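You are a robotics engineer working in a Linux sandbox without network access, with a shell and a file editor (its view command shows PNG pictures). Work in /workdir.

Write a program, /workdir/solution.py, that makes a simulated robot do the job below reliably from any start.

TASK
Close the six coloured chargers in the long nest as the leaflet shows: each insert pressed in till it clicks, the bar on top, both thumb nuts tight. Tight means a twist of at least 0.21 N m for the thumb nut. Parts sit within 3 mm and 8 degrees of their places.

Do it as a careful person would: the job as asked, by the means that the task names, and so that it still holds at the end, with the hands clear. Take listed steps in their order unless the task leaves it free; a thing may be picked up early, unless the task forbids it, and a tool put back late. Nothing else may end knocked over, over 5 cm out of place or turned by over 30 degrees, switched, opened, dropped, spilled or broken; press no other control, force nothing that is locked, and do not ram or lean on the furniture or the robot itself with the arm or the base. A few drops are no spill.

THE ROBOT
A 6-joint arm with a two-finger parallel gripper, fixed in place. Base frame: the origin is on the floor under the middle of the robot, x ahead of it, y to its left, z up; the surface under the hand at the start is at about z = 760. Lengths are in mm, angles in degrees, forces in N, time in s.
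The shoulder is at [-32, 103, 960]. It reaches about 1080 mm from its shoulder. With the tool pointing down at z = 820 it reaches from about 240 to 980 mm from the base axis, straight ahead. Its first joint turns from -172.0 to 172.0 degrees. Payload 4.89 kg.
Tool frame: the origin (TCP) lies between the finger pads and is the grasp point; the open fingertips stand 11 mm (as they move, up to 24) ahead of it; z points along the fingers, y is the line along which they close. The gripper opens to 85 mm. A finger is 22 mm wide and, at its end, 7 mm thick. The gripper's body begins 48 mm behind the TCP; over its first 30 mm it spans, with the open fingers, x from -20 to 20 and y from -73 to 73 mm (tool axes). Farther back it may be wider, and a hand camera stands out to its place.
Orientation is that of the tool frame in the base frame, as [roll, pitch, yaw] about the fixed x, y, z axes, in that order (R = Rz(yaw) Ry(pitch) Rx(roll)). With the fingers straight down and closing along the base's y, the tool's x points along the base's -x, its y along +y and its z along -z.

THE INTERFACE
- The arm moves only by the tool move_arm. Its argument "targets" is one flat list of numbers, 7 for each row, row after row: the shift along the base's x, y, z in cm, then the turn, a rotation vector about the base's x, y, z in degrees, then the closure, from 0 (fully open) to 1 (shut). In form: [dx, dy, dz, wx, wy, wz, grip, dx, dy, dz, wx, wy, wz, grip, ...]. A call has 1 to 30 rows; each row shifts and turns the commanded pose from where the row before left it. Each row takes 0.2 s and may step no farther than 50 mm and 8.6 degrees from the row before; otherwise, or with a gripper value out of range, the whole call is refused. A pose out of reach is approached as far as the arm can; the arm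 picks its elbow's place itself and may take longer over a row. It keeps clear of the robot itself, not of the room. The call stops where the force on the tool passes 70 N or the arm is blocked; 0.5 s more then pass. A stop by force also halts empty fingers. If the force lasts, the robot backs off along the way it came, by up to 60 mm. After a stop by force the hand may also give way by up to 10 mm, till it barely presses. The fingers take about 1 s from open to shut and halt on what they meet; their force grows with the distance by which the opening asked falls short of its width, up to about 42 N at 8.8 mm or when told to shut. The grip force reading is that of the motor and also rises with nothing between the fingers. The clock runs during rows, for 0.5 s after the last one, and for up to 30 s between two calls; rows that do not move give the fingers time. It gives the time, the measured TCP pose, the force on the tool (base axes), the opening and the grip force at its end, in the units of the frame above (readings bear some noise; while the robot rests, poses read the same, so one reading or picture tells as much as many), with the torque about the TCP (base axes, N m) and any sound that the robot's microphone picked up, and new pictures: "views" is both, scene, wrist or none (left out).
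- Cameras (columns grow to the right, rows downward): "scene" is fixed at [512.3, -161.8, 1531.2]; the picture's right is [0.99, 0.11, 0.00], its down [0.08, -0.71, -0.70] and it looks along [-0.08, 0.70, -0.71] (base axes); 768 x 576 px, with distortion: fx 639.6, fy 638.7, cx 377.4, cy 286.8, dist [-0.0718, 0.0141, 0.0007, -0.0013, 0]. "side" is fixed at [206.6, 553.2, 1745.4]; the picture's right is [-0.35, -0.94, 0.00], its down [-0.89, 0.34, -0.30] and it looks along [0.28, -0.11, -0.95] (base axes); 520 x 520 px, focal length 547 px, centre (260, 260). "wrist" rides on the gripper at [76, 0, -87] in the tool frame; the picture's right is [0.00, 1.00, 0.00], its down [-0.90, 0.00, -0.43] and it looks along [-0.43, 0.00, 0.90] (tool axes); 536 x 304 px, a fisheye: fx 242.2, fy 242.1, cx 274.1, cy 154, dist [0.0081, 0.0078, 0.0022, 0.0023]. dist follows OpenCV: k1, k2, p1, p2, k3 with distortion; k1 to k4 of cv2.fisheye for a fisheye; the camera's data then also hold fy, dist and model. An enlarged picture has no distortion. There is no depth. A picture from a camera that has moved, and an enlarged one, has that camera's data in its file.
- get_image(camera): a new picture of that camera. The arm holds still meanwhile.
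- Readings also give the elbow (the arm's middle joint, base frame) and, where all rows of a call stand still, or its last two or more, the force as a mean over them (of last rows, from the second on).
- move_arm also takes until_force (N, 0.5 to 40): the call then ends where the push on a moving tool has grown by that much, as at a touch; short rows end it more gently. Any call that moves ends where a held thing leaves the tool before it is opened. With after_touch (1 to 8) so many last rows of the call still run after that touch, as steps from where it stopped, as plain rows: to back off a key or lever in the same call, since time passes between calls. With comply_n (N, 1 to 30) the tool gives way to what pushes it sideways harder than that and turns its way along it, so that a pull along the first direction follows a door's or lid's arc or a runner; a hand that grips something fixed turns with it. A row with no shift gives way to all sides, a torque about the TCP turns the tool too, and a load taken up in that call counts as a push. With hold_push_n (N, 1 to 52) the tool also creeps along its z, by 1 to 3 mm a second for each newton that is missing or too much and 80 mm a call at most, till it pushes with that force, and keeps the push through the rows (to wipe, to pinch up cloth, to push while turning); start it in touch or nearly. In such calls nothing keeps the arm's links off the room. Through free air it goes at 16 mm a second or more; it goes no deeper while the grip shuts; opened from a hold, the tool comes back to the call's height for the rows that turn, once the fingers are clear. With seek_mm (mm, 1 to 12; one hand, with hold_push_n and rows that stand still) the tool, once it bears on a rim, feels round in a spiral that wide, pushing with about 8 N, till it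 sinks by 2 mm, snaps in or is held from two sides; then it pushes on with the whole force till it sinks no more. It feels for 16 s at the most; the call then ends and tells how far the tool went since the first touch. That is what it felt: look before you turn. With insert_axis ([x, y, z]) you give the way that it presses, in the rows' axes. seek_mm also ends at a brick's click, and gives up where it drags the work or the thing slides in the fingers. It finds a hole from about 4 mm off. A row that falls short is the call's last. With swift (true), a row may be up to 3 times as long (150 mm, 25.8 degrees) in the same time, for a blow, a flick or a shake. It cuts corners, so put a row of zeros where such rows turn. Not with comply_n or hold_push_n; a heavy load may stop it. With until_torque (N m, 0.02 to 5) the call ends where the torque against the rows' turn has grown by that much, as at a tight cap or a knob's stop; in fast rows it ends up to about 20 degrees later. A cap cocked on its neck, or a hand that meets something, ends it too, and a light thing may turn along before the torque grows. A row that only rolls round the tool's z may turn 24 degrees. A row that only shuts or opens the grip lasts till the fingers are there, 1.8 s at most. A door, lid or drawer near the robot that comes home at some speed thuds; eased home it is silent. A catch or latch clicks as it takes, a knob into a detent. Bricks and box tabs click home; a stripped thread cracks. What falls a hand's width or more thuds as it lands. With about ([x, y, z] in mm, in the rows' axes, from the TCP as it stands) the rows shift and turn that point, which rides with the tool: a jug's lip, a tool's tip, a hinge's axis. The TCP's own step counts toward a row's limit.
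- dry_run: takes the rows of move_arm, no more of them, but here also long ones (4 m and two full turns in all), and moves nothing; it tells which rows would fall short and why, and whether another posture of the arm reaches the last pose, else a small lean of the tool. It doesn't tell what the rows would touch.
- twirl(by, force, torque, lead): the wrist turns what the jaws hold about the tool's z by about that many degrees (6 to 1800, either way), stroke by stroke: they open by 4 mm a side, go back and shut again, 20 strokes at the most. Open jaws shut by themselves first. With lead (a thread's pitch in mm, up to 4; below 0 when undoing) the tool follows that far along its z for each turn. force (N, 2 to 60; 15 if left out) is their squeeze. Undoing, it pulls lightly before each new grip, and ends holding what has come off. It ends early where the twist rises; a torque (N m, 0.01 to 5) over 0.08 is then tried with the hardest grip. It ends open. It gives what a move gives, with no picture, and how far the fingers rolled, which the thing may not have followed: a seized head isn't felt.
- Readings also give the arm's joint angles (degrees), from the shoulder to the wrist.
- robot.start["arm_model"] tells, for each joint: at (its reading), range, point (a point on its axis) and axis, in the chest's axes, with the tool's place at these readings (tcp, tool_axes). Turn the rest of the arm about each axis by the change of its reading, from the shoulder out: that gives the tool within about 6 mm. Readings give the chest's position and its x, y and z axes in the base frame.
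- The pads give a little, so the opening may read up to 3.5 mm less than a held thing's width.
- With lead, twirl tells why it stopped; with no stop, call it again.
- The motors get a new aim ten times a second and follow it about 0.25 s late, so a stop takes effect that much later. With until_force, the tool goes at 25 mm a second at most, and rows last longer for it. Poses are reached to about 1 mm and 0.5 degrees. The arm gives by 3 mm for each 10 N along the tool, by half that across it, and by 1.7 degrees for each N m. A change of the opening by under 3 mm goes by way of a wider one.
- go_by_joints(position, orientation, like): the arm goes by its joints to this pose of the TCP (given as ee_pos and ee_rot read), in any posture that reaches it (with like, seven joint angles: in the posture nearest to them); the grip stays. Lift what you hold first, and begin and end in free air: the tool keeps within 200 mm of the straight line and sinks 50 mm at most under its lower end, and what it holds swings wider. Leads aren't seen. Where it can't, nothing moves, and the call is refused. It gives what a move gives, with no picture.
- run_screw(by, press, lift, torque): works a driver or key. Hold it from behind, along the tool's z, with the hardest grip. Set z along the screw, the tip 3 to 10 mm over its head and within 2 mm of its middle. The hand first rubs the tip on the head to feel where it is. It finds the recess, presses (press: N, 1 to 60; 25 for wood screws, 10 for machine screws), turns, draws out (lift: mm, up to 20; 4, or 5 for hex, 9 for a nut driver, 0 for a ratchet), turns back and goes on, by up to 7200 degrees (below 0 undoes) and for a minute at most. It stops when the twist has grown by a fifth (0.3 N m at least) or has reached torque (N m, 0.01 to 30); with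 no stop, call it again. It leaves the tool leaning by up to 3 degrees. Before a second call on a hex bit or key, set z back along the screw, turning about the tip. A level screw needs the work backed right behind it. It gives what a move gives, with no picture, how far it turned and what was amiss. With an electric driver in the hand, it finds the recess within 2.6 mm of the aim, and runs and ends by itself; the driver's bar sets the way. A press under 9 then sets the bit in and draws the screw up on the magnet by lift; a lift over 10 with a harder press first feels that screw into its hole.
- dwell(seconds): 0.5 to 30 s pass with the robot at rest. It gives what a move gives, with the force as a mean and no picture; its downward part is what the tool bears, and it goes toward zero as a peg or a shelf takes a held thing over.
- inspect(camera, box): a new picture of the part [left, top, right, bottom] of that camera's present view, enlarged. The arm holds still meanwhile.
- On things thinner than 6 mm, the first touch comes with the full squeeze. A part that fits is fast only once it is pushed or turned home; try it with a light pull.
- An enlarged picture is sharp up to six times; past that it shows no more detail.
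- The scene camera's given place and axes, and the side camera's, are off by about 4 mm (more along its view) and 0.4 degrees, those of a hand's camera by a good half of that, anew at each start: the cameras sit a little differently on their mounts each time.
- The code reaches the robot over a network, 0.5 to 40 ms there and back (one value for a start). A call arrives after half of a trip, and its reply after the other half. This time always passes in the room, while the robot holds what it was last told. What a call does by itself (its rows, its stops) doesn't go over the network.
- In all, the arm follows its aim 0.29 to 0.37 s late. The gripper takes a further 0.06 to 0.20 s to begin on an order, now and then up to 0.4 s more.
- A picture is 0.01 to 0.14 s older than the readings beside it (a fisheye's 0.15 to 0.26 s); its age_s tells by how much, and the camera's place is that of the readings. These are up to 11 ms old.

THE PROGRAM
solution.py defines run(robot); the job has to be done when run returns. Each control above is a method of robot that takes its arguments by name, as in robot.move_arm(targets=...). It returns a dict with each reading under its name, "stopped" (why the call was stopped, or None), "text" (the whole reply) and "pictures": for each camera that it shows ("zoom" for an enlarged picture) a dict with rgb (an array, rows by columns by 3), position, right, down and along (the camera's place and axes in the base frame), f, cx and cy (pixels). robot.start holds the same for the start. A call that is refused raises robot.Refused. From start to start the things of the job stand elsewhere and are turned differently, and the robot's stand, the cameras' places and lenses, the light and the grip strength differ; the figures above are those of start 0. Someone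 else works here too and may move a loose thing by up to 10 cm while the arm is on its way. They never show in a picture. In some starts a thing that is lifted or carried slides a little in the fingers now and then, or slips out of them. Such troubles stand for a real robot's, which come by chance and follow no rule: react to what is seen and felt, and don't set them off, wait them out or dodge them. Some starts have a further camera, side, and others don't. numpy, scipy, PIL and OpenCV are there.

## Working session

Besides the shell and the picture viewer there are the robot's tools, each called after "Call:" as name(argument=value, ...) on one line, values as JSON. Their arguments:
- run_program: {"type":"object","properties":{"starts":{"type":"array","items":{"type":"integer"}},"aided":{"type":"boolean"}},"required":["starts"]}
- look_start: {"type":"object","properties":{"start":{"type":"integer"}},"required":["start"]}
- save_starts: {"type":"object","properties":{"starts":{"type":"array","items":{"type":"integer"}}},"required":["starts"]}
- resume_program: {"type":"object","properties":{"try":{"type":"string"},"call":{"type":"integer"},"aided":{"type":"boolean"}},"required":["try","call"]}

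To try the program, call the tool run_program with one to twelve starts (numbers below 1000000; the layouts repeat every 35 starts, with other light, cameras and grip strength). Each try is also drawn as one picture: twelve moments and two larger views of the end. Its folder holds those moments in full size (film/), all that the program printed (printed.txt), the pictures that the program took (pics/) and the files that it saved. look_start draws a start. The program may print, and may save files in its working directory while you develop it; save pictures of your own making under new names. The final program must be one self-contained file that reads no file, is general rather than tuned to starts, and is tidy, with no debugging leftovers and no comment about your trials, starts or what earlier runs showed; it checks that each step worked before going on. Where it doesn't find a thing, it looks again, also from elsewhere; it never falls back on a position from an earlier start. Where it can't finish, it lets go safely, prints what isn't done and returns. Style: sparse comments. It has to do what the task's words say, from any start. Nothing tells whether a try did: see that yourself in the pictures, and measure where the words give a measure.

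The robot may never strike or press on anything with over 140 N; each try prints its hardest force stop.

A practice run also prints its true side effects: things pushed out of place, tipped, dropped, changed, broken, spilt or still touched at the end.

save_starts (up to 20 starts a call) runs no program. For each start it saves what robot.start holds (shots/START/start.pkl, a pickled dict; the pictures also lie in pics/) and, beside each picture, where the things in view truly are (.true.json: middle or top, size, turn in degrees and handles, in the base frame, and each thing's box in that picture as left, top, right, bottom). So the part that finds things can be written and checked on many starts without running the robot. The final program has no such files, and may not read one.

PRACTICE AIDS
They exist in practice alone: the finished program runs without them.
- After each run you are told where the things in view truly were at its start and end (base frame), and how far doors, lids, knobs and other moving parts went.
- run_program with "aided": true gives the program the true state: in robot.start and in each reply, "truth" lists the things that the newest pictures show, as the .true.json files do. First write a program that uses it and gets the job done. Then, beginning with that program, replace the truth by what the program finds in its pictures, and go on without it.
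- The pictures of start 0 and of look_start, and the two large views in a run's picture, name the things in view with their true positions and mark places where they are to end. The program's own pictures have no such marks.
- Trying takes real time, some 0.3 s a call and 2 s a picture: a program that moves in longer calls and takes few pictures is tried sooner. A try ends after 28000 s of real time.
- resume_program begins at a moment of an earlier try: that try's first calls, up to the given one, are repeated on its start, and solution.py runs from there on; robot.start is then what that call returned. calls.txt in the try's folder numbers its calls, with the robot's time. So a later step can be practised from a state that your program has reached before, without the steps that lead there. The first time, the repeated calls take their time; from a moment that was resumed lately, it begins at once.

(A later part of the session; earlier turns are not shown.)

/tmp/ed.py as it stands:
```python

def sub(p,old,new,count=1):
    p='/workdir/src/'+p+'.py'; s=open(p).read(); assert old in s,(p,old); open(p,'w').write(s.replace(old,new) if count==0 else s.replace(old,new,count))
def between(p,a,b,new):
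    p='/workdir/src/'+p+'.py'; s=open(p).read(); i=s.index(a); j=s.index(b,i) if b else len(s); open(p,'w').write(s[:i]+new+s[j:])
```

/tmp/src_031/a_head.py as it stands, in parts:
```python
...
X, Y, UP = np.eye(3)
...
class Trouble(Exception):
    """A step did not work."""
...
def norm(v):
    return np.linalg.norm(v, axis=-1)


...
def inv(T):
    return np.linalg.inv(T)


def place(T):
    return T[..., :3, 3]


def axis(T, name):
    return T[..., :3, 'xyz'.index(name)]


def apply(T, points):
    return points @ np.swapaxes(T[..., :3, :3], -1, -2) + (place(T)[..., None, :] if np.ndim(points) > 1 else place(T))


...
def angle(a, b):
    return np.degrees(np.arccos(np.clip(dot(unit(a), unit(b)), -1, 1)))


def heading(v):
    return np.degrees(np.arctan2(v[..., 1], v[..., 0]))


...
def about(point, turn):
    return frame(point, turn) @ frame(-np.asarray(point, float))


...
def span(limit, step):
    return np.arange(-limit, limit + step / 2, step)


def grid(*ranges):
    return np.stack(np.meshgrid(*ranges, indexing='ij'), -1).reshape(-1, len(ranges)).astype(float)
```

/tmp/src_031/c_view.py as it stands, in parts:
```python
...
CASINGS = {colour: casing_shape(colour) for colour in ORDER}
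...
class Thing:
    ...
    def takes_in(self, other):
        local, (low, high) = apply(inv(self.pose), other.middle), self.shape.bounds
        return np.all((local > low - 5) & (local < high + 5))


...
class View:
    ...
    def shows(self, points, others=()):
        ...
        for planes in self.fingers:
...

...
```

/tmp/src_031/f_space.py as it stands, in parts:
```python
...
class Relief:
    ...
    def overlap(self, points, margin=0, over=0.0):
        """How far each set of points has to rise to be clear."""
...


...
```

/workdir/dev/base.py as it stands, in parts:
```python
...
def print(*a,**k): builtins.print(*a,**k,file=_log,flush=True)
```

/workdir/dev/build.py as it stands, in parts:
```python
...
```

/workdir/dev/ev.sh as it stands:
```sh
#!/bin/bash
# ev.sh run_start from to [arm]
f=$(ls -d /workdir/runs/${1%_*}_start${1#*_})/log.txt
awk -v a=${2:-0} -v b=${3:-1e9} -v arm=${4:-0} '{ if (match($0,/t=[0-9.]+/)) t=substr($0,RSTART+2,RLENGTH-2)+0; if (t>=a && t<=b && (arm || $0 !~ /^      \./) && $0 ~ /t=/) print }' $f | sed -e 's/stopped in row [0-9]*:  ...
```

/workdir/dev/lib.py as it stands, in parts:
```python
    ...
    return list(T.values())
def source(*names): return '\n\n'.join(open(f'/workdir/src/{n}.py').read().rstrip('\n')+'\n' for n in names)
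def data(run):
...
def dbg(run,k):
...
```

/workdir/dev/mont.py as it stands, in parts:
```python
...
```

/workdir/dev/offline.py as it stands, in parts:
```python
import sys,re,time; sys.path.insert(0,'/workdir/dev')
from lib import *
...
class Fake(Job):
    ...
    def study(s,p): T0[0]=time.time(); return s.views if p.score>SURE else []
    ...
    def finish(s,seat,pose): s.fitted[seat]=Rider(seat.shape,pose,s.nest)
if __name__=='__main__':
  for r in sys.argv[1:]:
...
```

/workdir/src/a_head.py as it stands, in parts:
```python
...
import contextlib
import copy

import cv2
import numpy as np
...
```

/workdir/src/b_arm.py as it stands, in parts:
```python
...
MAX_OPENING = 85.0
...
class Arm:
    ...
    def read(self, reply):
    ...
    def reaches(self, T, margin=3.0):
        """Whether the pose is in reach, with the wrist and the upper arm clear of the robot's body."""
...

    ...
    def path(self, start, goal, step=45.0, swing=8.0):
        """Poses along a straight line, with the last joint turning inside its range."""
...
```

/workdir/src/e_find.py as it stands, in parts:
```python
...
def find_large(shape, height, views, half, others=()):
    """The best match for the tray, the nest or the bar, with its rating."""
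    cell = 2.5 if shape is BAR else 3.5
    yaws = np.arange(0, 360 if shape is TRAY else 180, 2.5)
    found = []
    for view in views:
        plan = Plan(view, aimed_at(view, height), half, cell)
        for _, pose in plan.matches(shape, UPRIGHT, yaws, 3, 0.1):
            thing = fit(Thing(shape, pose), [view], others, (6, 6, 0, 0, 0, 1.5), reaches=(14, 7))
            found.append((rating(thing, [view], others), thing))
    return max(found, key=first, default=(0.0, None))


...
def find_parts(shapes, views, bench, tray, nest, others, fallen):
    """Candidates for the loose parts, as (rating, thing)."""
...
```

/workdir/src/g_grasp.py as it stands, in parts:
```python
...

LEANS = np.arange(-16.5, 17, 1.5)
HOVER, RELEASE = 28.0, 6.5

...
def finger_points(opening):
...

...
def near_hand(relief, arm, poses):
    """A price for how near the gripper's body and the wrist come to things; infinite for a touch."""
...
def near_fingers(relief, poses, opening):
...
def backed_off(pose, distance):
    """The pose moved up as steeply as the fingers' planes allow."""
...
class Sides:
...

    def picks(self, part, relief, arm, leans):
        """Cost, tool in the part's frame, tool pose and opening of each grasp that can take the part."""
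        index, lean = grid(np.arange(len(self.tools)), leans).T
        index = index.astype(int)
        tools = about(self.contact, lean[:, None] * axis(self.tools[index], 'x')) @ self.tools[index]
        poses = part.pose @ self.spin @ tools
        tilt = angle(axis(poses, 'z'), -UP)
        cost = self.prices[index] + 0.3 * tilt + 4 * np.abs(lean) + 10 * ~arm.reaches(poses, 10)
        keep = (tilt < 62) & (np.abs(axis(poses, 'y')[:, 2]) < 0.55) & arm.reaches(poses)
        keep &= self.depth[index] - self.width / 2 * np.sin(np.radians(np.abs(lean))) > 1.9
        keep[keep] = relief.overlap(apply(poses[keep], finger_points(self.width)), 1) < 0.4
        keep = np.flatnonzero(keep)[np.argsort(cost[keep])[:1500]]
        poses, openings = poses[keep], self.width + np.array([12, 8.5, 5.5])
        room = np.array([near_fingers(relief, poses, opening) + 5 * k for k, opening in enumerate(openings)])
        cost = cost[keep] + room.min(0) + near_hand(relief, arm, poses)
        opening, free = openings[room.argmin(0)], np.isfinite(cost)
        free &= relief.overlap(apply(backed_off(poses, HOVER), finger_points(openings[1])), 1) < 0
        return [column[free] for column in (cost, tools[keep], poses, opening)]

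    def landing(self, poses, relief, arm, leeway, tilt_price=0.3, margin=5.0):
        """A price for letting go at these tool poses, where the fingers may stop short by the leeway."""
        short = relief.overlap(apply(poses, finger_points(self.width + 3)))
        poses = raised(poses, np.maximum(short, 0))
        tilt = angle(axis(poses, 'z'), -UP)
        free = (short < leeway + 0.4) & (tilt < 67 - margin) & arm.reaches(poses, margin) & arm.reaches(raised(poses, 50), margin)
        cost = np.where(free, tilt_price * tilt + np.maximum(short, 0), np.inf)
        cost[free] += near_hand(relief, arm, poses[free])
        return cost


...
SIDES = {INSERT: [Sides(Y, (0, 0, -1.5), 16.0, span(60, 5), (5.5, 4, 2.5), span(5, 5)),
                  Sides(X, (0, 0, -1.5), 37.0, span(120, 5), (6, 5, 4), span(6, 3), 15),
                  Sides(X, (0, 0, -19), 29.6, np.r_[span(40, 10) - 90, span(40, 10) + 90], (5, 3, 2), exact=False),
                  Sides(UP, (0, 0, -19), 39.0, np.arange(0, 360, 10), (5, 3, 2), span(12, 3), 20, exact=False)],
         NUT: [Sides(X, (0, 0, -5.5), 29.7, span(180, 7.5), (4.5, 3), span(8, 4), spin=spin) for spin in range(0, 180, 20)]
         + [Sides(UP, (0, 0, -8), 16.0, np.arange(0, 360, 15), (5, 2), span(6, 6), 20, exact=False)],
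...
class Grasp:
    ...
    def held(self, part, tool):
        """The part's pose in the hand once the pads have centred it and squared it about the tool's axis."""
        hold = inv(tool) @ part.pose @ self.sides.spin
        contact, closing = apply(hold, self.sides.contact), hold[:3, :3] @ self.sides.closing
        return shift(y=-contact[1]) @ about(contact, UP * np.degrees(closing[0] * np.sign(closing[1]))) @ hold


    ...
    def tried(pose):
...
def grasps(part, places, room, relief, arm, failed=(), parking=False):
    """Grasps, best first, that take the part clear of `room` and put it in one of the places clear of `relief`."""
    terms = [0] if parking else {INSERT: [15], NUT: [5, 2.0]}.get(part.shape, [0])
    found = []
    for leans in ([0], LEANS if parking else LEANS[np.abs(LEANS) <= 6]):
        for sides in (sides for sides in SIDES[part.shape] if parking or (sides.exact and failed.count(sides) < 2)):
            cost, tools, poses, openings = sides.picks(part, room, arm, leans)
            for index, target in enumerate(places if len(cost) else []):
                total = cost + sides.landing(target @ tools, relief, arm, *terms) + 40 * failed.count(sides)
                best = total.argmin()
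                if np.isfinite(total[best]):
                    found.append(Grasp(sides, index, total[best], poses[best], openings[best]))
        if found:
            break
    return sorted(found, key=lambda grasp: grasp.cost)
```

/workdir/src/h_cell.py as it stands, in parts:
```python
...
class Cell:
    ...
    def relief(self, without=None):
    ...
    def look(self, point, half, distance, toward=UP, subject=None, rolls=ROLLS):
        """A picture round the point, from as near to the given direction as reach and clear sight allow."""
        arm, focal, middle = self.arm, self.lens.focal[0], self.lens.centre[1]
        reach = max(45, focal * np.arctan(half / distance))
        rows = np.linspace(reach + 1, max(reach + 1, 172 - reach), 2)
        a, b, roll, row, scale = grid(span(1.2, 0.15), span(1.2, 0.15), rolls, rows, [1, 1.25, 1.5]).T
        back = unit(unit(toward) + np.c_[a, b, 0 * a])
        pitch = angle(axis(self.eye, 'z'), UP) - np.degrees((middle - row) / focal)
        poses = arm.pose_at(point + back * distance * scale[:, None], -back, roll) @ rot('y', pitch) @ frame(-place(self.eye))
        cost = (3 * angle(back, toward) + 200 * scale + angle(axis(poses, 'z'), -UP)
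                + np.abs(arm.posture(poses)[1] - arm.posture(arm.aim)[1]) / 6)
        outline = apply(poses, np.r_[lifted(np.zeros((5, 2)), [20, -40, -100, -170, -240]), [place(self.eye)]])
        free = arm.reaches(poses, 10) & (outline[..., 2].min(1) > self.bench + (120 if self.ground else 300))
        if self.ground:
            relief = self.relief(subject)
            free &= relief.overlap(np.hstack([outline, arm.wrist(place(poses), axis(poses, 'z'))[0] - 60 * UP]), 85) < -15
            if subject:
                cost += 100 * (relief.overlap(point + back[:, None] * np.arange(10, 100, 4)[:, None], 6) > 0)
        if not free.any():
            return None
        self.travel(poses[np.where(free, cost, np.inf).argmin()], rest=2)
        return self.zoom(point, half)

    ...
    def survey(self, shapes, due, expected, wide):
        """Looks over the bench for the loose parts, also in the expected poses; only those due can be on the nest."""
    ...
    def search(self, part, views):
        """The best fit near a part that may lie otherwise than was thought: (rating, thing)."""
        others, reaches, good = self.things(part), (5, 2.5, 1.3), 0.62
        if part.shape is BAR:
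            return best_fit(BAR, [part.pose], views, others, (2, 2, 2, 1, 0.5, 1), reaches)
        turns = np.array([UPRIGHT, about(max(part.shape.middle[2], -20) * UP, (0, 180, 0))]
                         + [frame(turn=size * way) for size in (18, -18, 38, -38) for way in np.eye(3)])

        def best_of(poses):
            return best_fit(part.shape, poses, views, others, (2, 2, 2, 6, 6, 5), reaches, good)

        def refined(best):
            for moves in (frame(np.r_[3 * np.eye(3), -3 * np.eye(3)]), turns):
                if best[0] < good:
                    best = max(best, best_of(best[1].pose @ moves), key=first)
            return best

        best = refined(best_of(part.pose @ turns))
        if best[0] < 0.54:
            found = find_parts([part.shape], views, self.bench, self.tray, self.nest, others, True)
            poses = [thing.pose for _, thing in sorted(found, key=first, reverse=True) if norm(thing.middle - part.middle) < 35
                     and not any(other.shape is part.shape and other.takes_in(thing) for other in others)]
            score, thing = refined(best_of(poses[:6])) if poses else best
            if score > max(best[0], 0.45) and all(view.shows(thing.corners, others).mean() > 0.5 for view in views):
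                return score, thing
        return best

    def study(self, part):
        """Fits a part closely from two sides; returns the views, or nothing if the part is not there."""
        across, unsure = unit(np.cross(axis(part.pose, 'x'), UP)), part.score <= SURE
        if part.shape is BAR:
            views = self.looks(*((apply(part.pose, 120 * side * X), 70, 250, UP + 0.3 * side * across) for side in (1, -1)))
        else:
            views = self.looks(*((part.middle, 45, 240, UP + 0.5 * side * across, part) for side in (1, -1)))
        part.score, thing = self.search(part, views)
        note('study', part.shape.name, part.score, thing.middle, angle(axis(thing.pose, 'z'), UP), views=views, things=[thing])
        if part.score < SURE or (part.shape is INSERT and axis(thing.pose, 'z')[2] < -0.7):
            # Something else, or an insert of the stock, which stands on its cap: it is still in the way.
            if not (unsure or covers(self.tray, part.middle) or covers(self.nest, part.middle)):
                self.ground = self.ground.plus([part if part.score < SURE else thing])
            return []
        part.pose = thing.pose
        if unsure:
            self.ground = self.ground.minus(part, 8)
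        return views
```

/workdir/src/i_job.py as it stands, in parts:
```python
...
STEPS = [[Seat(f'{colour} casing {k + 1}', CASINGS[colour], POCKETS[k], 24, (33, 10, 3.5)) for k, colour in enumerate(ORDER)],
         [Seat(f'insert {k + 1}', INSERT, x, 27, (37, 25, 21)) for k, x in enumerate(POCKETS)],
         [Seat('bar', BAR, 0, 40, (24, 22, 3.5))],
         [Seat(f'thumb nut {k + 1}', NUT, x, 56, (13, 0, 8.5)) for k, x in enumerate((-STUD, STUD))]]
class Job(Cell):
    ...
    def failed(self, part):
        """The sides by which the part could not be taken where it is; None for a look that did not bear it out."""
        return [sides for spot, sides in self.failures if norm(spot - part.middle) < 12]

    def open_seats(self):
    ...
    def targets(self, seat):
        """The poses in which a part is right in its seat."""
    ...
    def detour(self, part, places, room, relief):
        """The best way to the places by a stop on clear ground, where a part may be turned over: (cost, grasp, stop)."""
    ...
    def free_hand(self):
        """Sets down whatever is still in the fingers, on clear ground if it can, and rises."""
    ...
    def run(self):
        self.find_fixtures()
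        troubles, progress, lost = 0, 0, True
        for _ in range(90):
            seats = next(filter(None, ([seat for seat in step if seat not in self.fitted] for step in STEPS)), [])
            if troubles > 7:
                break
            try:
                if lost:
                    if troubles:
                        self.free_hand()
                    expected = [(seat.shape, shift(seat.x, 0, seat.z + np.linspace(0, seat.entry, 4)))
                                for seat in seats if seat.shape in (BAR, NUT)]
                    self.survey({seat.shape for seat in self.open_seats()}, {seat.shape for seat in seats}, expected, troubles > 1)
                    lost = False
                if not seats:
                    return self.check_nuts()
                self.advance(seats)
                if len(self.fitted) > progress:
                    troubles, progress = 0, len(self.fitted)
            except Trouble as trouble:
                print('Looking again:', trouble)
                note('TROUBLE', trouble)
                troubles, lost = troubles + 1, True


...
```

```bash
cd /workdir && cat > /tmp/p1.py <<'EOF'
exec(open('/tmp/ed.py').read())
between('h_cell','        best = refined(best_of(part.pose @ turns))','    def study(self, part):','''        def is_new(thing):
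            return not any(other.shape is part.shape and other.takes_in(thing) for other in others)

        best = refined(best_of(part.pose @ turns))
        if best[0] < 0.54:
            found = find_parts([part.shape], views, self.bench, self.tray, self.nest, others, True)
            poses = [thing.pose for _, thing in sorted(found, key=first, reverse=True)
                     if norm(thing.middle - part.middle) < 35 and is_new(thing)]
            score, thing = refined(best_of(poses[:6])) if poses else best
            if score > max(best[0], 0.45) and all(view.shows(thing.corners, others).mean() > 0.5 for view in views):
                best = score, thing
        return best[0] * is_new(best[1]), best[1]

''')
sub('g_grasp','LEANS = np.arange(-16.5, 17, 1.5)\n','LEANS, SKEWS = span(16.5, 1.5), (15, -15, 25, -25, 35, -35, 45, -45)\n')
between('g_grasp','    def picks(self, part, relief, arm, leans):','    def landing(','''    def picks(self, part, relief, arm, leans, skew):
        """Cost, tool in the part's frame, tool pose and opening of each grasp; the pads turn the part by the skew."""
        index, lean = grid(np.arange(len(self.tools)), leans).T
        index = index.astype(int)
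        tools = about(self.contact, lean[:, None] * axis(self.tools[index], 'x')) @ self.tools[index]
        poses = about(apply(part.pose, self.contact), skew * UP) @ part.pose @ self.spin @ tools
        tilt, turn = angle(axis(poses, 'z'), -UP), np.radians(abs(skew))
        openings = self.width / np.cos(turn) + 22 * np.tan(turn) + np.array([12, 8.5, 5.5])
        cost = self.prices[index] + 0.3 * tilt + 4 * np.abs(lean) + 2 * abs(skew) + 10 * ~arm.reaches(poses, 10)
        keep = (tilt < (25 if skew else 62)) & (np.abs(axis(poses, 'y')[:, 2]) < 0.55) & arm.reaches(poses)
        keep &= (self.depth[index] - self.width / 2 * np.sin(np.radians(np.abs(lean))) > 1.9) & (openings[-1] < MAX_OPENING)
        keep[keep] = relief.overlap(apply(poses[keep], finger_points(self.width)), 1) < 0.4
        keep = np.flatnonzero(keep)[np.argsort(cost[keep])[:1500]]
        poses, openings = poses[keep], np.minimum(openings, MAX_OPENING)
        room = np.array([near_fingers(relief, poses, opening) + 5 * k for k, opening in enumerate(openings)])
        cost = cost[keep] + room.min(0) + near_hand(relief, arm, poses)
        opening, free = openings[room.argmin(0)], np.isfinite(cost)
        free &= relief.overlap(apply(backed_off(poses, HOVER), finger_points(openings[1])), 1) < 0
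        return [column[free] for column in (cost, tools[keep], poses, opening)]

''')
sub('g_grasp',"UP * np.degrees(closing[0] * np.sign(closing[1]))","UP * np.degrees(np.arcsin(closing[0]) * np.sign(closing[1]))")
between('g_grasp','    found = []\n    for leans in','            for index, target in','''    usable = [sides for sides in SIDES[part.shape] if parking or (sides.exact and failed.count(sides) < 2)]
    stages = [([0], [0]), (LEANS if parking else LEANS[np.abs(LEANS) <= 6], [0])]
    found = []
    for leans, skews in stages + [([0], SKEWS)] * bool(parking and failed):
        for sides, skew in itertools.product(usable, skews):
            cost, tools, poses, openings = sides.picks(part, room, arm, leans, skew)
''')
sub('a_head','import copy\n','import copy\nimport itertools\n')
sub('i_job',"""                return None
        raise Trouble(f'no {seats""","""                return None
            self.failures.append((part.middle, None))
        raise Trouble(f'no {seats""")
sub('i_job','None for a look that did not bear it out.','None where it was not even tried.')
sub('i_job',"""    except Trouble as trouble:
        print('Stopped:', trouble)
    job.free_hand()""","""    except (Trouble, robot.Refused) as trouble:
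        print('Stopped:', trouble)
    job.free_hand()""")
EOF
python3 /tmp/p1.py && python3 dev/build.py && cat > /tmp/n9.py <<'EOF'
import sys; sys.path.insert(0,'/workdir/dev'); sys.argv=sys.argv[:1]
exec(open('/workdir/dev/offline.py').read().split("if __name__")[0])
r='031_start0'; j=Fake(r); j.survey({s.shape for s in j.open_seats()},set(CASINGS.values()),[],False); j.loose=[]
vs,ts=dbg(r,30); p=ts[0]; L=open(f'/workdir/runs/{r}/log.txt').read()
print(apply(inv(j.nest.pose),p.middle), apply(inv(j.nest.pose),place(j.tray.pose)), heading(axis(inv(j.nest.pose)@p.pose,'z')))
rel=j.relief(p); places=j.targets(STEPS[0][1])
for f in ([],[(p.middle,None)]):
    j.failures=f; t=time.time(); c,g,s=j.detour(p,places,rel,rel); print(c,g and (SIDES[p.shape].index(g.sides),g.cost,g.opening,angle(axis(g.pose,'z'),-UP),heading(axis(inv(j.nest.pose)@g.pose,'y'))),time.time()-t)
EOF
python3 /tmp/n9.py
```

```text
1730 lines
[ 56.    67.72 -31.5 ] [188.87 161.21 -13.04] 131.4290458675202
inf None 0.5040042400360107
132.94206655829765 (2, np.float64(88.79662058617191), np.float64(85.0), np.float64(1.3277009769532022), np.float64(156.42904587038885)) 2.123958110809326
```

```bash
cd /workdir && (python3 dev/offline.py 024_18 024_4 025_10 025_13 030_16 > /tmp/o1.txt 2>&1 &  python3 dev/offline.py 024_8 024_15 025_9 030_3 030_5 > /tmp/o2.txt 2>&1; wait; cat /tmp/o1.txt /tmp/o2.txt | grep -v "^     direct" | cut -c1-200)
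```

```text
024_18 survey 45s [('red', 0.69), ('yel', 0.68), ('ins', 0.63), ('ins', 0.5), ('ins', 0.46), ('ins', 0.28)] 15
     park 2 30.5 77.2 12.4 35.1 [528.03 340.45 768.11] cpu 2.4
     look round [-242.    3.  -20.]
     park 3 67.9 114.6 9.9 47.5 [354.06 586.64 768.3 ] cpu 4.4
     park 0 86.9 97.0 14.8 38.0 [759.36 586.34 799.93] cpu 0.5
024_4 survey 43s [('blu', 0.7), ('ins', 0.5), ('ins', 0.47), ('ins', 0.41), ('ins', 0.33), ('ins', 0.26), ('ins', 0.26)] 15
     look round [-29. 121. -21.]
     park 3 56.9 103.5 19.9 47.5 [277.78 633.98 768.11] cpu 2.2
     look round [-212.   57.  -22.]
  TROUBLE no insert was found that can be taken
025_10 survey 40s [('blu', 0.69), ('ins', 0.69), ('red', 0.63), ('thu', 0.59), ('ins', 0.55), ('ins', 0.48), ('ins', 0.46), ('ins', 0.43), ('ins', 0.3), ('ins', 0.29), ('ins', 0.28)] 18
     park 2 12.7 58.8 12.8 41.6 [622.09 201.64 768.18] cpu 2.3
     park 2 11.9 58.9 3.1 41.6 [635.65 149.44 768.35] cpu 3.0
025_13 survey 36s [('ins', 0.68), ('red', 0.68), ('blu', 0.59), ('red', 0.57), ('ins', 0.55), ('ins', 0.55), ('ins', 0.54), ('ins', 0.54), ('ins', 0.48), ('ins', 0.39), ('thu', 0.36), ('ins', 0.32), (
     park 2 10.0 56.5 3.3 41.6 [229.47 542.27 768.66] cpu 4.9
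     park 2 2.1 48.0 3.4 41.6 [250.92 535.09 768.78] cpu 3.5
     park 1 82.7 129.1 6.1 45.5 [161.97 532.06 768.92] cpu 4.1
030_16 survey 37s [('yel', 0.66), ('red', 0.55), ('ins', 0.55), ('ins', 0.53), ('ins', 0.51), ('ins', 0.4), ('ins', 0.39), ('ins', 0.31)] 15
     park 2 1.6 48.3 2.7 41.6 [671.24 300.09 767.85] cpu 3.0
     look round [-241.   80.  -10.]
  TROUBLE no insert was found that can be taken
024_8 survey 44s [('thu', 0.68), ('red', 0.67), ('ins', 0.61), ('red', 0.57), ('ins', 0.55), ('ins', 0.5), ('ins', 0.41), ('ins', 0.39), ('ins', 0.35), ('thu', 0.34)] 14
     park 3 39.4 86.7 2.3 47.5 [204.11 644.58 767.79] cpu 3.7
     look round [-240.   80.  -10.]
  TROUBLE no insert was found that can be taken
024_15 survey 43s [('red', 0.66), ('ins', 0.59), ('blu', 0.53), ('ins', 0.5), ('thu', 0.38), ('ins', 0.33), ('ins', 0.28)] 15
     park 2 49.1 93.5 10.2 69.0 [361.83 639.52 769.86] cpu 1.3
     park 3 103.0 149.5 29.9 47.5 [388.93 636.56 768.18] cpu 3.8
     park 2 2.1 48.6 3.5 41.6 [390.38 623.15 768.42] cpu 4.4
     park 0 81.3 81.3 13.3 38.0 [632.9  601.83 799.83] cpu 0.3
025_9 survey 39s [('blu', 0.69), ('ins', 0.55), ('ins', 0.52), ('ins', 0.48), ('ins', 0.38), ('ins', 0.33), ('ins', 0.29), ('ins', 0.26)] 15
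     park 3 21.7 68.3 2.8 51.0 [260.04 590.85 768.39] cpu 4.7
     look round [-196.   53.  -21.]
  TROUBLE no insert was found that can be taken
030_3 survey 36s [('yel', 0.68), ('ins', 0.66), ('ins', 0.64), ('ins', 0.57), ('ins', 0.56), ('blu', 0.5), ('thu', 0.38), ('thu', 0.38), ('ins', 0.33), ('ins', 0.3), ('ins', 0.28)] 15
030_5 survey 40s [('thu', 0.67), ('red', 0.59), ('ins', 0.58), ('ins', 0.55), ('ins', 0.47), ('ins', 0.41), ('ins', 0.4), ('ins', 0.28), ('ins', 0.27)] 15
     park 2 4.0 50.0 6.6 41.6 [431.32 255.27 768.82] cpu 2.9
     park 3 31.5 78.6 10.8 51.0 [482.96 214.55 768.65] cpu 2.1
```

```bash
cd /workdir && grep -n "def source" -A4 dev/lib.py; sed -i "s#/workdir/src/#'+os.environ.get('SRC','/workdir/src')+f'/#" dev/lib.py; grep -n "def source" -A3 dev/lib.py; head -3 dev/lib.py
```

```text
14:def source(*names): return '\n\n'.join(open(f'/workdir/src/{n}.py').read().rstrip('\n')+'\n' for n in names)
15-def data(run):
16-    s,C,T,out=pickle.load(open(f'/workdir/runs/{run}/data.pkl','rb'))
17-    for o in out: o[2]['rgb']=cv2.imdecode(o[2]['rgb'],1)
18-    return s,C,T,out
14:def source(*names): return '\n\n'.join(open(f''+os.environ.get('SRC','/workdir/src')+f'/{n}.py').read().rstrip('\n')+'\n' for n in names)
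15-def data(run):
16-    s,C,T,out=pickle.load(open(f'/workdir/runs/{run}/data.pkl','rb'))
17-    for o in out: o[2]['rgb']=cv2.imdecode(o[2]['rgb'],1)
import sys, json, glob, pickle, numpy as np, cv2
sys.path.insert(0,'/workdir/dev')
from mont import mont
```

```bash
cd /workdir && sed -i '1s/import sys,/import os, sys,/' dev/lib.py && export SRC=/tmp/src_031 && (python3 dev/offline.py 024_4 030_16 025_10 > /tmp/o3.txt 2>&1 &  python3 dev/offline.py 024_8 025_9 024_18 > /tmp/o4.txt 2>&1; wait; cat /tmp/o3.txt /tmp/o4.txt | grep -v "^     direct" | cut -c1-200)
```

```text
024_4 survey 32s [('blu', 0.7), ('ins', 0.5), ('ins', 0.47), ('ins', 0.36), ('ins', 0.27), ('ins', 0.26), ('ins', 0.26)] 15
     look round [-29. 121. -21.]
     park 3 56.9 103.5 19.9 47.5 [277.78 633.98 768.11] cpu 2.0
     look round [-212.   57.  -22.]
  TROUBLE no insert was found that can be taken
030_16 survey 30s [('yel', 0.69), ('ins', 0.66), ('red', 0.55), ('ins', 0.53), ('ins', 0.51), ('ins', 0.51), ('ins', 0.4), ('ins', 0.33), ('thu', 0.26), ('ins', 0.26), ('ins', 0.25)] 15
     park 2 1.6 48.3 2.7 41.6 [671.24 300.09 767.85] cpu 3.7
     look round [-240.   80.  -10.]
  TROUBLE no insert was found that can be taken
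025_10 survey 30s [('blu', 0.69), ('ins', 0.69), ('red', 0.63), ('thu', 0.61), ('ins', 0.55), ('ins', 0.51), ('ins', 0.46), ('ins', 0.41), ('ins', 0.31), ('ins', 0.3), ('ins', 0.29), ('ins', 0.26)] 17
     park 2 12.7 58.8 12.8 41.6 [622.09 201.64 768.18] cpu 2.2
     park 2 11.9 58.9 3.1 41.6 [619.45 116.67 768.35] cpu 2.3
024_8 survey 31s [('thu', 0.68), ('red', 0.67), ('ins', 0.61), ('red', 0.57), ('ins', 0.54), ('ins', 0.5), ('ins', 0.41), ('ins', 0.39), ('ins', 0.37), ('ins', 0.33), ('thu', 0.28)] 14
     park 3 39.4 86.7 2.3 47.5 [204.11 644.58 767.79] cpu 3.9
     look round [-241.   80.  -10.]
  TROUBLE no insert was found that can be taken
025_9 survey 28s [('blu', 0.69), ('ins', 0.55), ('ins', 0.52), ('ins', 0.48), ('ins', 0.41), ('ins', 0.4), ('ins', 0.32), ('ins', 0.27), ('ins', 0.26)] 15
     park 3 21.7 68.3 2.8 51.0 [260.04 590.85 768.39] cpu 4.3
     look round [-196.   53.  -21.]
  TROUBLE no insert was found that can be taken
024_18 survey 30s [('red', 0.69), ('yel', 0.69), ('ins', 0.66), ('ins', 0.5), ('ins', 0.46), ('ins', 0.33), ('ins', 0.32), ('ins', 0.27), ('ins', 0.27)] 15
     park 2 30.5 77.2 12.4 35.1 [528.03 340.45 768.11] cpu 2.3
     look round [-242.    3.  -20.]
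     park 3 67.9 114.6 9.9 47.5 [354.06 586.64 768.3 ] cpu 3.7
     park 0 86.9 97.0 14.8 38.0 [759.36 586.34 799.93] cpu 0.4
```

```bash
cd /workdir && python3 dev/build.py e16 && cp -r src /tmp/src_032
```

```text
1748 lines
```

Call:
run_program(starts=[0,6], aided=true)

```text
start 0: the program ran to its end; ended at 1833 s after 643 calls; force stops 0; side effects: none; picture: runs/032_start0/film.png
truly, at the start (base frame, mm): closing nest middle [338.0, 483.0, 806.0], turned -26.0 degrees; blue casing middle [703.0, 316.0, 788.0], turned 126.0 degrees; red casing middle [439.0, 712.0, 788.0], turned -119.0 degrees; yellow casing middle [515.0, 516.0, 793.0], turned 45.0 degrees; yellow casing middle [612.0, 419.0, 793.0], turned 45.0 degrees; blue casing middle [482.0, 549.0, 793.0], turned 45.0 degrees; red casing middle [547.0, 484.0, 793.0], turned 45.0 degrees; clamp bar middle [624.0, 593.0, 792.0], turned -45.0 degrees; power insert middle [669.0, 649.0, 767.0], turned 144.0 degrees; power insert middle [529.0, 595.0, 789.0], turned 45.0 degrees; power insert middle [561.0, 563.0, 789.0], turned 45.0 degrees; power insert middle [595.0, 343.0, 767.0], turned 38.0 degrees; power insert middle [626.0, 498.0, 789.0], turned 45.0 degrees; power insert middle [659.0, 465.0, 789.0], turned 45.0 degrees; thumb nut middle [414.0, 590.0, 796.0], turned 100.0 degrees; thumb nut middle [665.0, 413.0, 793.0], turned -45.0 degrees
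truly, at the end (base frame, mm): closing nest middle [338.0, 482.0, 806.0], turned -25.0 degrees; blue casing middle [389.0, 457.0, 796.0], turned 64.0 degrees; red casing middle [423.0, 440.0, 796.0], turned -118.0 degrees; yellow casing middle [355.0, 475.0, 796.0], turned 63.0 degrees; yellow casing middle [321.0, 491.0, 796.0], turned 65.0 degrees; blue casing middle [252.0, 522.0, 796.0], turned 64.0 degrees; red casing middle [286.0, 507.0, 796.0], turned 64.0 degrees; clamp bar middle [338.0, 483.0, 835.0], turned 154.0 degrees; power insert middle [252.0, 522.0, 808.0], turned 65.0 degrees; power insert middle [389.0, 457.0, 808.0], turned 64.0 degrees; power insert middle [423.0, 440.0, 808.0], turned 63.0 degrees; power insert middle [286.0, 507.0, 808.0], turned 64.0 degrees; power insert middle [355.0, 475.0, 808.0], turned 64.0 degrees; power insert middle [321.0, 491.0, 808.0], turned 65.0 degrees; thumb nut middle [466.0, 421.0, 849.0], turned -73.0 degrees; thumb nut middle [210.0, 543.0, 849.0], turned 134.0 degrees
Looking again: the held thing left the tool (test)
Looking again: the held thing left the tool (test)
Looking again: the fingers met something above the red casing
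Looking again: the held thing left the tool (test)
Looking again: the held thing left the tool (test)
Looking again: the held thing left the tool (test)
Looking again: no bar was found that can be taken
Done: six chargers closed and clamped.

start 6: the program ran to its end; ended at 2340 s after 829 calls; force stops 0; side effects: none; picture: runs/032_start6/film.png
truly, at the start (base frame, mm): closing nest middle [561.0, 189.0, 806.0], turned 113.0 degrees; blue casing middle [721.0, 239.0, 793.0], turned 45.0 degrees; red casing middle [591.0, 369.0, 793.0], turned 45.0 degrees; yellow casing middle [656.0, 304.0, 793.0], turned 45.0 degrees; yellow casing middle [754.0, 206.0, 793.0], turned 45.0 degrees; blue casing middle [624.0, 337.0, 793.0], turned 45.0 degrees; red casing middle [689.0, 272.0, 793.0], turned 45.0 degrees; clamp bar middle [766.0, 381.0, 792.0], turned -45.0 degrees; power insert middle [529.0, 441.0, 767.0], turned 136.0 degrees; power insert middle [794.0, 435.0, 767.0], turned -32.0 degrees; power insert middle [703.0, 351.0, 789.0], turned 45.0 degrees; power insert middle [735.0, 318.0, 789.0], turned 45.0 degrees; power insert middle [798.0, 119.0, 767.0], turned -176.0 degrees; power insert middle [800.0, 253.0, 789.0], turned 45.0 degrees; thumb nut middle [623.0, 433.0, 796.0], turned -69.0 degrees; thumb nut middle [806.0, 201.0, 793.0], turned -45.0 degrees
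truly, at the end (base frame, mm): closing nest middle [561.0, 189.0, 806.0], turned 113.0 degrees; blue casing middle [598.0, 102.0, 796.0], turned -158.0 degrees; red casing middle [523.0, 276.0, 796.0], turned 23.0 degrees; yellow casing middle [555.0, 207.0, 796.0], turned -156.0 degrees; yellow casing middle [569.0, 172.0, 796.0], turned -157.0 degrees; blue casing middle [539.0, 241.0, 796.0], turned 23.0 degrees; red casing middle [585.0, 137.0, 796.0], turned -157.0 degrees; clamp bar middle [561.0, 190.0, 835.0], turned -67.0 degrees; power insert middle [539.0, 241.0, 808.0], turned -157.0 degrees; power insert middle [569.0, 172.0, 808.0], turned -156.0 degrees; power insert middle [598.0, 102.0, 808.0], turned -158.0 degrees; power insert middle [555.0, 207.0, 808.0], turned -157.0 degrees; power insert middle [523.0, 276.0, 808.0], turned -157.0 degrees; power insert middle [585.0, 137.0, 808.0], turned -155.0 degrees; thumb nut middle [617.0, 59.0, 849.0], turned -97.0 degrees; thumb nut middle [505.0, 320.0, 849.0], turned 6.0 degrees
Looking again: the held thing left the tool (test)
Looking again: the held thing left the tool (test)
Looking again: the held thing left the tool (test)
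Looking again: the fingers met something above the red casing
Looking again: the held thing left the tool (test)
Looking again: the insert is no longer there
Looking again: the held thing left the tool (test)
Looking again: the held thing left the tool (test)
Looking again: the held thing left the tool (test)
Done: six chargers closed and clamped.
```

```bash
cd /workdir; for s in 0 6; do echo == $s; W=170 dev/ev.sh 032_$s | grep -E "DROP|TROUBLE|park|look round|gripped.*\] (8|7|6)" | head -40; done; grep -n "TROUBLE no bar" -B14 runs/032_start0/log.txt | grep -v "^[0-9]*-      \." | cut -c1-260
```

```text
== 0
t=164 DROP yellow casing 0.82
t=169 TROUBLE the held thing left the tool (test)
t=328 DROP red casing 0.72
t=333 TROUBLE the held thing left the tool (test)
t=413 [029] look round
t=413 park 2 88.03 132.06 1.71 62.5 [340.32 311.61 771.43]
t=427 TROUBLE the fingers met something above the red casing
t=505 park 2 116.75 160.88 1.25 76.91 [445.43 241.64 770.94]
t=520 gripped [ 0.64 -0.3 0.58] 60.5
t=743 DROP insert 0.64
t=748 TROUBLE the held thing left the tool (test)
t=806 park 2 1.74 48.41 2.9 41.6 [335.3 318.44 768.51]
t=824 DROP insert 0.23
t=828 TROUBLE the held thing left the tool (test)
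t=908 park 2 7.63 54.83 4.38 41.6 [479.02 266.41 769.2 ]
t=992 park 3 21.55 68.79 2.58 51.0 [519.45 224.9 768.27]
t=1092 park 2 9.5 59.25 2.5 41.6 [479.02 266.4 768.12]
t=1189 DROP bar 0.48
t=1195 TROUBLE the held thing left the tool (test)
t=1239 TROUBLE no bar was found that can be taken
== 6
t=127 DROP red casing 0.72
t=135 TROUBLE the held thing left the tool (test)
t=203 DROP blue casing 0.34
t=209 TROUBLE the held thing left the tool (test)
t=498 [032] look round
t=511 DROP red casing 0.26
t=516 TROUBLE the held thing left the tool (test)
t=650 [040] look round
t=650 park 1 28.78 72.9 1.3 49.5 [297.03 332.39 770.77]
t=665 TROUBLE the fingers met something above the red casing
t=746 park 2 43.74 87.87 1.24 69.0 [426.9 136.82 770.72]
t=850 [051] look round
t=850 park 1 107.47 151.62 1.2 43.0 [398.06 230.65 770.7 ]
t=936 DROP insert 0.65
t=942 TROUBLE the held thing left the tool (test)
t=1100 TROUBLE the insert is no longer there
t=1155 park 2 1.43 48.75 2.39 41.6 [377.44 316.92 767.95]
t=1205 DROP insert 0.56
t=1211 TROUBLE the held thing left the tool (test)
t=1357 park 2 17.6 64.4 7.66 38.1 [702.31 -57.22 767.85]
t=1549 [097] look round
t=1549 park 2 1.72 48.86 2.86 41.6 [394.6 238.77 768.14]
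t=1903 DROP thumb nut 0.26
t=1907 TROUBLE the held thing left the tool (test)
t=1941 park 2 34.94 112.94 52.31 41.7 [287.5 295.39 774.24]
t=1991 park 0 26.97 26.97 59.9 41.7 [337.25 334.59 775.64]
t=2014 DROP thumb nut 0.56
t=2020 TROUBLE the held thing left the tool (test)
505-t=1195 cpu=484  TROUBLE the held thing left the tool (test)
514-t=1216 cpu=502 [079] survey [('thumb nut', 0.76, array([156., -33.,   5.])), ('thumb nut', 0.69, array([-147.,  -85.,    7.])), ('bar', 0.53, array([-60., -67.,  24.]))]
517-t=1239 cpu=503 [080] study bar 0.33 [487.43 541.97 811.23] 5.93 | truth clamp bar [-1.57 -0.03 -6.77] yaw -122.0 tilt 9
518:t=1239 cpu=503  TROUBLE no bar was found that can be taken
```

```bash
cd /workdir && python3 dev/build.py
```

```text
1730 lines
```

Call:
run_program(starts=[38,39,43,51,53,44,48,50,36,37], aided=true)

```text
start 38: the program ran to its end; ended at 1259 s after 366 calls; force stops 0; side effects: none; picture: runs/033_start38/film.png
truly, at the start (base frame, mm): closing nest middle [426.0, 536.0, 806.0], turned 136.0 degrees; blue casing middle [544.0, 786.0, 788.0], turned 35.0 degrees; red casing middle [520.0, 652.0, 793.0], turned 45.0 degrees; yellow casing middle [532.0, 560.0, 788.0], turned -57.0 degrees; yellow casing middle [688.0, 361.0, 788.0], turned -111.0 degrees; blue casing middle [595.0, 513.0, 788.0], turned 136.0 degrees; red casing middle [618.0, 555.0, 793.0], turned 45.0 degrees; clamp bar middle [695.0, 664.0, 792.0], turned -45.0 degrees; power insert middle [567.0, 699.0, 789.0], turned 45.0 degrees; power insert middle [599.0, 666.0, 789.0], turned 45.0 degrees; power insert middle [629.0, 438.0, 767.0], turned 152.0 degrees; power insert middle [664.0, 601.0, 789.0], turned 45.0 degrees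; power insert middle [661.0, 787.0, 779.0], turned 120.0 degrees; power insert middle [796.0, 651.0, 779.0], turned 116.0 degrees; thumb nut middle [514.0, 704.0, 793.0], turned -45.0 degrees; thumb nut middle [735.0, 484.0, 793.0], turned -45.0 degrees
truly, at the end (base frame, mm): closing nest middle [426.0, 536.0, 806.0], turned 136.0 degrees; blue casing middle [385.0, 575.0, 796.0], turned 46.0 degrees; red casing middle [466.0, 495.0, 796.0], turned 46.0 degrees; yellow casing middle [411.0, 549.0, 796.0], turned 46.0 degrees; yellow casing middle [439.0, 523.0, 796.0], turned 46.0 degrees; blue casing middle [494.0, 469.0, 796.0], turned -134.0 degrees; red casing middle [357.0, 600.0, 796.0], turned 45.0 degrees; clamp bar middle [427.0, 536.0, 835.0], turned -44.0 degrees; power insert middle [385.0, 575.0, 808.0], turned -134.0 degrees; power insert middle [411.0, 549.0, 808.0], turned -134.0 degrees; power insert middle [494.0, 469.0, 808.0], turned -134.0 degrees; power insert middle [439.0, 523.0, 808.0], turned -134.0 degrees; power insert middle [466.0, 495.0, 808.0], turned -134.0 degrees; power insert middle [357.0, 600.0, 808.0], turned -135.0 degrees; thumb nut middle [324.0, 635.0, 849.0], turned 65.0 degrees; thumb nut middle [528.0, 436.0, 849.0], turned 65.0 degrees
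Done: six chargers closed and clamped.

start 39: the program ran to its end; ended at 1383 s after 429 calls; force stops 0; side effects: none; picture: runs/033_start39/film.png
truly, at the start (base frame, mm): closing nest middle [527.0, 472.0, 806.0], turned -33.0 degrees; blue casing middle [728.0, 420.0, 788.0], turned -65.0 degrees; red casing middle [520.0, 652.0, 793.0], turned 45.0 degrees; yellow casing middle [585.0, 587.0, 793.0], turned 45.0 degrees; yellow casing middle [683.0, 489.0, 793.0], turned 45.0 degrees; blue casing middle [553.0, 619.0, 793.0], turned 45.0 degrees; red casing middle [618.0, 554.0, 793.0], turned 45.0 degrees; clamp bar middle [695.0, 664.0, 792.0], turned -45.0 degrees; power insert middle [650.0, 777.0, 778.0], turned -24.0 degrees; power insert middle [600.0, 666.0, 789.0], turned 45.0 degrees; power insert middle [714.0, 723.0, 767.0], turned -148.0 degrees; power insert middle [538.0, 807.0, 767.0], turned 67.0 degrees; power insert middle [697.0, 569.0, 789.0], turned 45.0 degrees; power insert middle [836.0, 599.0, 779.0], turned 124.0 degrees; thumb nut middle [515.0, 704.0, 793.0], turned -45.0 degrees; thumb nut middle [742.0, 553.0, 796.0], turned 117.0 degrees
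truly, at the end (base frame, mm): closing nest middle [527.0, 472.0, 806.0], turned -33.0 degrees; blue casing middle [574.0, 441.0, 796.0], turned -123.0 degrees; red casing middle [479.0, 502.0, 796.0], turned 57.0 degrees; yellow casing middle [543.0, 461.0, 796.0], turned 58.0 degrees; yellow casing middle [510.0, 481.0, 796.0], turned 59.0 degrees; blue casing middle [447.0, 523.0, 796.0], turned 57.0 degrees; red casing middle [606.0, 420.0, 796.0], turned 57.0 degrees; clamp bar middle [528.0, 472.0, 835.0], turned -33.0 degrees; power insert middle [543.0, 461.0, 808.0], turned 57.0 degrees; power insert middle [606.0, 420.0, 808.0], turned 57.0 degrees; power insert middle [447.0, 523.0, 808.0], turned 58.0 degrees; power insert middle [510.0, 481.0, 808.0], turned 58.0 degrees; power insert middle [574.0, 441.0, 808.0], turned 57.0 degrees; power insert middle [479.0, 502.0, 808.0], turned 57.0 degrees; thumb nut middle [407.0, 549.0, 849.0], turned -119.0 degrees; thumb nut middle [646.0, 396.0, 849.0], turned -84.0 degrees
Done: six chargers closed and clamped.

start 43: the simulator could not run this start; take another

start 51: the program ran to its end; ended at 1377 s after 415 calls; force stops 0; side effects: none; picture: runs/033_start51/film.png
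truly, at the start (base frame, mm): closing nest middle [456.0, 546.0, 806.0], turned -34.0 degrees; blue casing middle [686.0, 487.0, 793.0], turned 45.0 degrees; red casing middle [558.0, 733.0, 788.0], turned 30.0 degrees; yellow casing middle [621.0, 552.0, 793.0], turned 45.0 degrees; yellow casing middle [718.0, 454.0, 793.0], turned 45.0 degrees; blue casing middle [638.0, 326.0, 788.0], turned 63.0 degrees; red casing middle [762.0, 385.0, 788.0], turned -180.0 degrees; clamp bar middle [730.0, 629.0, 792.0], turned -45.0 degrees; power insert middle [602.0, 664.0, 789.0], turned 45.0 degrees; power insert middle [635.0, 631.0, 789.0], turned 45.0 degrees; power insert middle [667.0, 598.0, 789.0], turned 45.0 degrees; power insert middle [845.0, 591.0, 767.0], turned 49.0 degrees; power insert middle [627.0, 411.0, 767.0], turned -123.0 degrees; power insert middle [583.0, 370.0, 767.0], turned -55.0 degrees; thumb nut middle [537.0, 654.0, 796.0], turned 15.0 degrees; thumb nut middle [785.0, 456.0, 796.0], turned -62.0 degrees
truly, at the end (base frame, mm): closing nest middle [456.0, 546.0, 806.0], turned -34.0 degrees; blue casing middle [376.0, 598.0, 796.0], turned 56.0 degrees; red casing middle [535.0, 493.0, 796.0], turned 56.0 degrees; yellow casing middle [472.0, 535.0, 796.0], turned 56.0 degrees; yellow casing middle [439.0, 556.0, 796.0], turned 56.0 degrees; blue casing middle [503.0, 514.0, 796.0], turned 56.0 degrees; red casing middle [408.0, 578.0, 796.0], turned -124.0 degrees; clamp bar middle [456.0, 546.0, 835.0], turned -34.0 degrees; power insert middle [439.0, 556.0, 808.0], turned 56.0 degrees; power insert middle [408.0, 578.0, 808.0], turned 57.0 degrees; power insert middle [376.0, 598.0, 808.0], turned 56.0 degrees; power insert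 middle [503.0, 514.0, 808.0], turned 57.0 degrees; power insert middle [472.0, 535.0, 808.0], turned 56.0 degrees; power insert middle [535.0, 493.0, 808.0], turned 57.0 degrees; thumb nut middle [574.0, 467.0, 849.0], turned -86.0 degrees; thumb nut middle [338.0, 625.0, 849.0], turned 170.0 degrees
Looking again: the thumb nut is no longer there
Done: six chargers closed and clamped.

start 53: the simulator could not run this start; take another

start 44: the simulator could not run this start; take another

start 48: the simulator could not run this start; take another

start 50: the simulator could not run this start; take another

start 36: the simulator could not run this start; take another

start 37: the program ran to its end; ended at 1358 s after 415 calls; force stops 0; side effects: none; picture: runs/033_start37/film.png
truly, at the start (base frame, mm): closing nest middle [554.0, 357.0, 806.0], turned 116.0 degrees; blue casing middle [650.0, 451.0, 793.0], turned 45.0 degrees; red casing middle [520.0, 581.0, 793.0], turned 45.0 degrees; yellow casing middle [585.0, 516.0, 793.0], turned 45.0 degrees; yellow casing middle [683.0, 419.0, 793.0], turned 45.0 degrees; blue casing middle [553.0, 549.0, 793.0], turned 45.0 degrees; red casing middle [618.0, 484.0, 793.0], turned 45.0 degrees; clamp bar middle [695.0, 594.0, 792.0], turned -45.0 degrees; power insert middle [707.0, 656.0, 779.0], turned -77.0 degrees; power insert middle [459.0, 559.0, 767.0], turned 24.0 degrees; power insert middle [632.0, 563.0, 789.0], turned 45.0 degrees; power insert middle [618.0, 734.0, 779.0], turned -37.0 degrees; power insert middle [773.0, 309.0, 767.0], turned -159.0 degrees; power insert middle [433.0, 509.0, 767.0], turned 29.0 degrees; thumb nut middle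 [515.0, 634.0, 793.0], turned -45.0 degrees; thumb nut middle [773.0, 454.0, 796.0], turned 134.0 degrees
truly, at the end (base frame, mm): closing nest middle [554.0, 357.0, 806.0], turned 116.0 degrees; blue casing middle [528.0, 408.0, 796.0], turned 27.0 degrees; red casing middle [579.0, 306.0, 796.0], turned 26.0 degrees; yellow casing middle [544.0, 373.0, 796.0], turned 27.0 degrees; yellow casing middle [561.0, 340.0, 796.0], turned -154.0 degrees; blue casing middle [597.0, 272.0, 796.0], turned 27.0 degrees; red casing middle [511.0, 442.0, 796.0], turned 23.0 degrees; clamp bar middle [554.0, 357.0, 835.0], turned -64.0 degrees; power insert middle [561.0, 340.0, 808.0], turned -155.0 degrees; power insert middle [511.0, 442.0, 808.0], turned -159.0 degrees; power insert middle [597.0, 272.0, 808.0], turned -153.0 degrees; power insert middle [579.0, 306.0, 808.0], turned 26.0 degrees; power insert middle [528.0, 408.0, 808.0], turned -154.0 degrees; power insert middle [544.0, 373.0, 808.0], turned -153.0 degrees; thumb nut middle [491.0, 484.0, 849.0], turned -95.0 degrees; thumb nut middle [617.0, 230.0, 849.0], turned -157.0 degrees
Done: six chargers closed and clamped.
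```

```bash
cd /workdir; ls -la runs | grep 033; for s in 43 53 44 48 50 36; do echo == $s; ls -la runs/033_start$s 2>&1 | head; done; df -h /workdir /tmp | cat; free -m; du -sh runs
```

```text
drwxr-xr-x  5 agent agent 4096 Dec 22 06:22 033_start36
drwxr-xr-x  5 agent agent 4096 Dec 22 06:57 033_start37
drwxr-xr-x  5 agent agent 4096 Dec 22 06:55 033_start38
drwxr-xr-x  5 agent agent 4096 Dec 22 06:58 033_start39
drwxr-xr-x  5 agent agent 4096 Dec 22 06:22 033_start43
drwxr-xr-x  5 agent agent 4096 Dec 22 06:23 033_start44
drwxr-xr-x  5 agent agent 4096 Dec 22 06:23 033_start48
drwxr-xr-x  5 agent agent 4096 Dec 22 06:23 033_start50
drwxr-xr-x  5 agent agent 4096 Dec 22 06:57 033_start51
drwxr-xr-x  5 agent agent 4096 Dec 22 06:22 033_start53
== 43
total 112
drwxr-xr-x  5 agent agent  4096 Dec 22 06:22 .
drwxr-xr-x 91 agent agent  4096 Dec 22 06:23 ..
drwxr-xr-x  2 agent agent  4096 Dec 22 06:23 .link
drwxr-xr-x  2 agent agent  4096 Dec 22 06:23 dbg
-rw-r--r--  1 agent agent  1558 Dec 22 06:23 log.txt
drwxr-xr-x  2 agent agent  4096 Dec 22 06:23 pics
-rw-r--r--  1 agent agent     0 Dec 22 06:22 printed.txt
-rw-r--r--  1 agent agent 88799 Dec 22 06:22 solution.py
== 53
total 112
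drwxr-xr-x  5 agent agent  4096 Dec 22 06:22 .
drwxr-xr-x 91 agent agent  4096 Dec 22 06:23 ..
drwxr-xr-x  2 agent agent  4096 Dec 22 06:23 .link
drwxr-xr-x  2 agent agent  4096 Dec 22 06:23 dbg
-rw-r--r--  1 agent agent  1572 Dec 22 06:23 log.txt
drwxr-xr-x  2 agent agent  4096 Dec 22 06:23 pics
-rw-r--r--  1 agent agent     0 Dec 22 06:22 printed.txt
-rw-r--r--  1 agent agent 88799 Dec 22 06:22 solution.py
== 44
total 112
drwxr-xr-x  5 agent agent  4096 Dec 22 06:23 .
drwxr-xr-x 91 agent agent  4096 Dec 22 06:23 ..
drwxr-xr-x  2 agent agent  4096 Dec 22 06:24 .link
drwxr-xr-x  2 agent agent  4096 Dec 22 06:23 dbg
-rw-r--r--  1 agent agent  1559 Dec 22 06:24 log.txt
drwxr-xr-x  2 agent agent  4096 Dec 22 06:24 pics
-rw-r--r--  1 agent agent     0 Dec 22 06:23 printed.txt
-rw-r--r--  1 agent agent 88799 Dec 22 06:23 solution.py
== 48
total 112
drwxr-xr-x  5 agent agent  4096 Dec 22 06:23 .
drwxr-xr-x 91 agent agent  4096 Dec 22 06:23 ..
drwxr-xr-x  2 agent agent  4096 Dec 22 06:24 .link
drwxr-xr-x  2 agent agent  4096 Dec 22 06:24 dbg
-rw-r--r--  1 agent agent  1463 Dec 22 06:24 log.txt
drwxr-xr-x  2 agent agent  4096 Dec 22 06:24 pics
-rw-r--r--  1 agent agent     0 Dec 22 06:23 printed.txt
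-rw-r--r--  1 agent agent 88799 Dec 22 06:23 solution.py
== 50
total 112
drwxr-xr-x  5 agent agent  4096 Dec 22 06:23 .
drwxr-xr-x 91 agent agent  4096 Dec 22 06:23 ..
drwxr-xr-x  2 agent agent  4096 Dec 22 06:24 .link
drwxr-xr-x  2 agent agent  4096 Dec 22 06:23 dbg
-rw-r--r--  1 agent agent  1570 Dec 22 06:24 log.txt
drwxr-xr-x  2 agent agent  4096 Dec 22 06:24 pics
-rw-r--r--  1 agent agent     0 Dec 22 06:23 printed.txt
-rw-r--r--  1 agent agent 88799 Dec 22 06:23 solution.py
== 36
total 112
drwxr-xr-x  5 agent agent  4096 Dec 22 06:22 .
drwxr-xr-x 91 agent agent  4096 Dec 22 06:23 ..
drwxr-xr-x  2 agent agent  4096 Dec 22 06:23 .link
drwxr-xr-x  2 agent agent  4096 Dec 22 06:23 dbg
-rw-r--r--  1 agent agent  1458 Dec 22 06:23 log.txt
drwxr-xr-x  2 agent agent  4096 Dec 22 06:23 pics
-rw-r--r--  1 agent agent     0 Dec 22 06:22 printed.txt
-rw-r--r--  1 agent agent 88799 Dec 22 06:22 solution.py
Filesystem      Size  Used Avail Use% Mounted on
/dev/vda        252G  5.7G   76G   8% /
/dev/vda        252G  5.7G   76G   8% /
               total        used        free      shared  buff/cache   available
Mem:            3984         348        3658          13         205        3636
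Swap:              0           0           0
4.2G	runs
```

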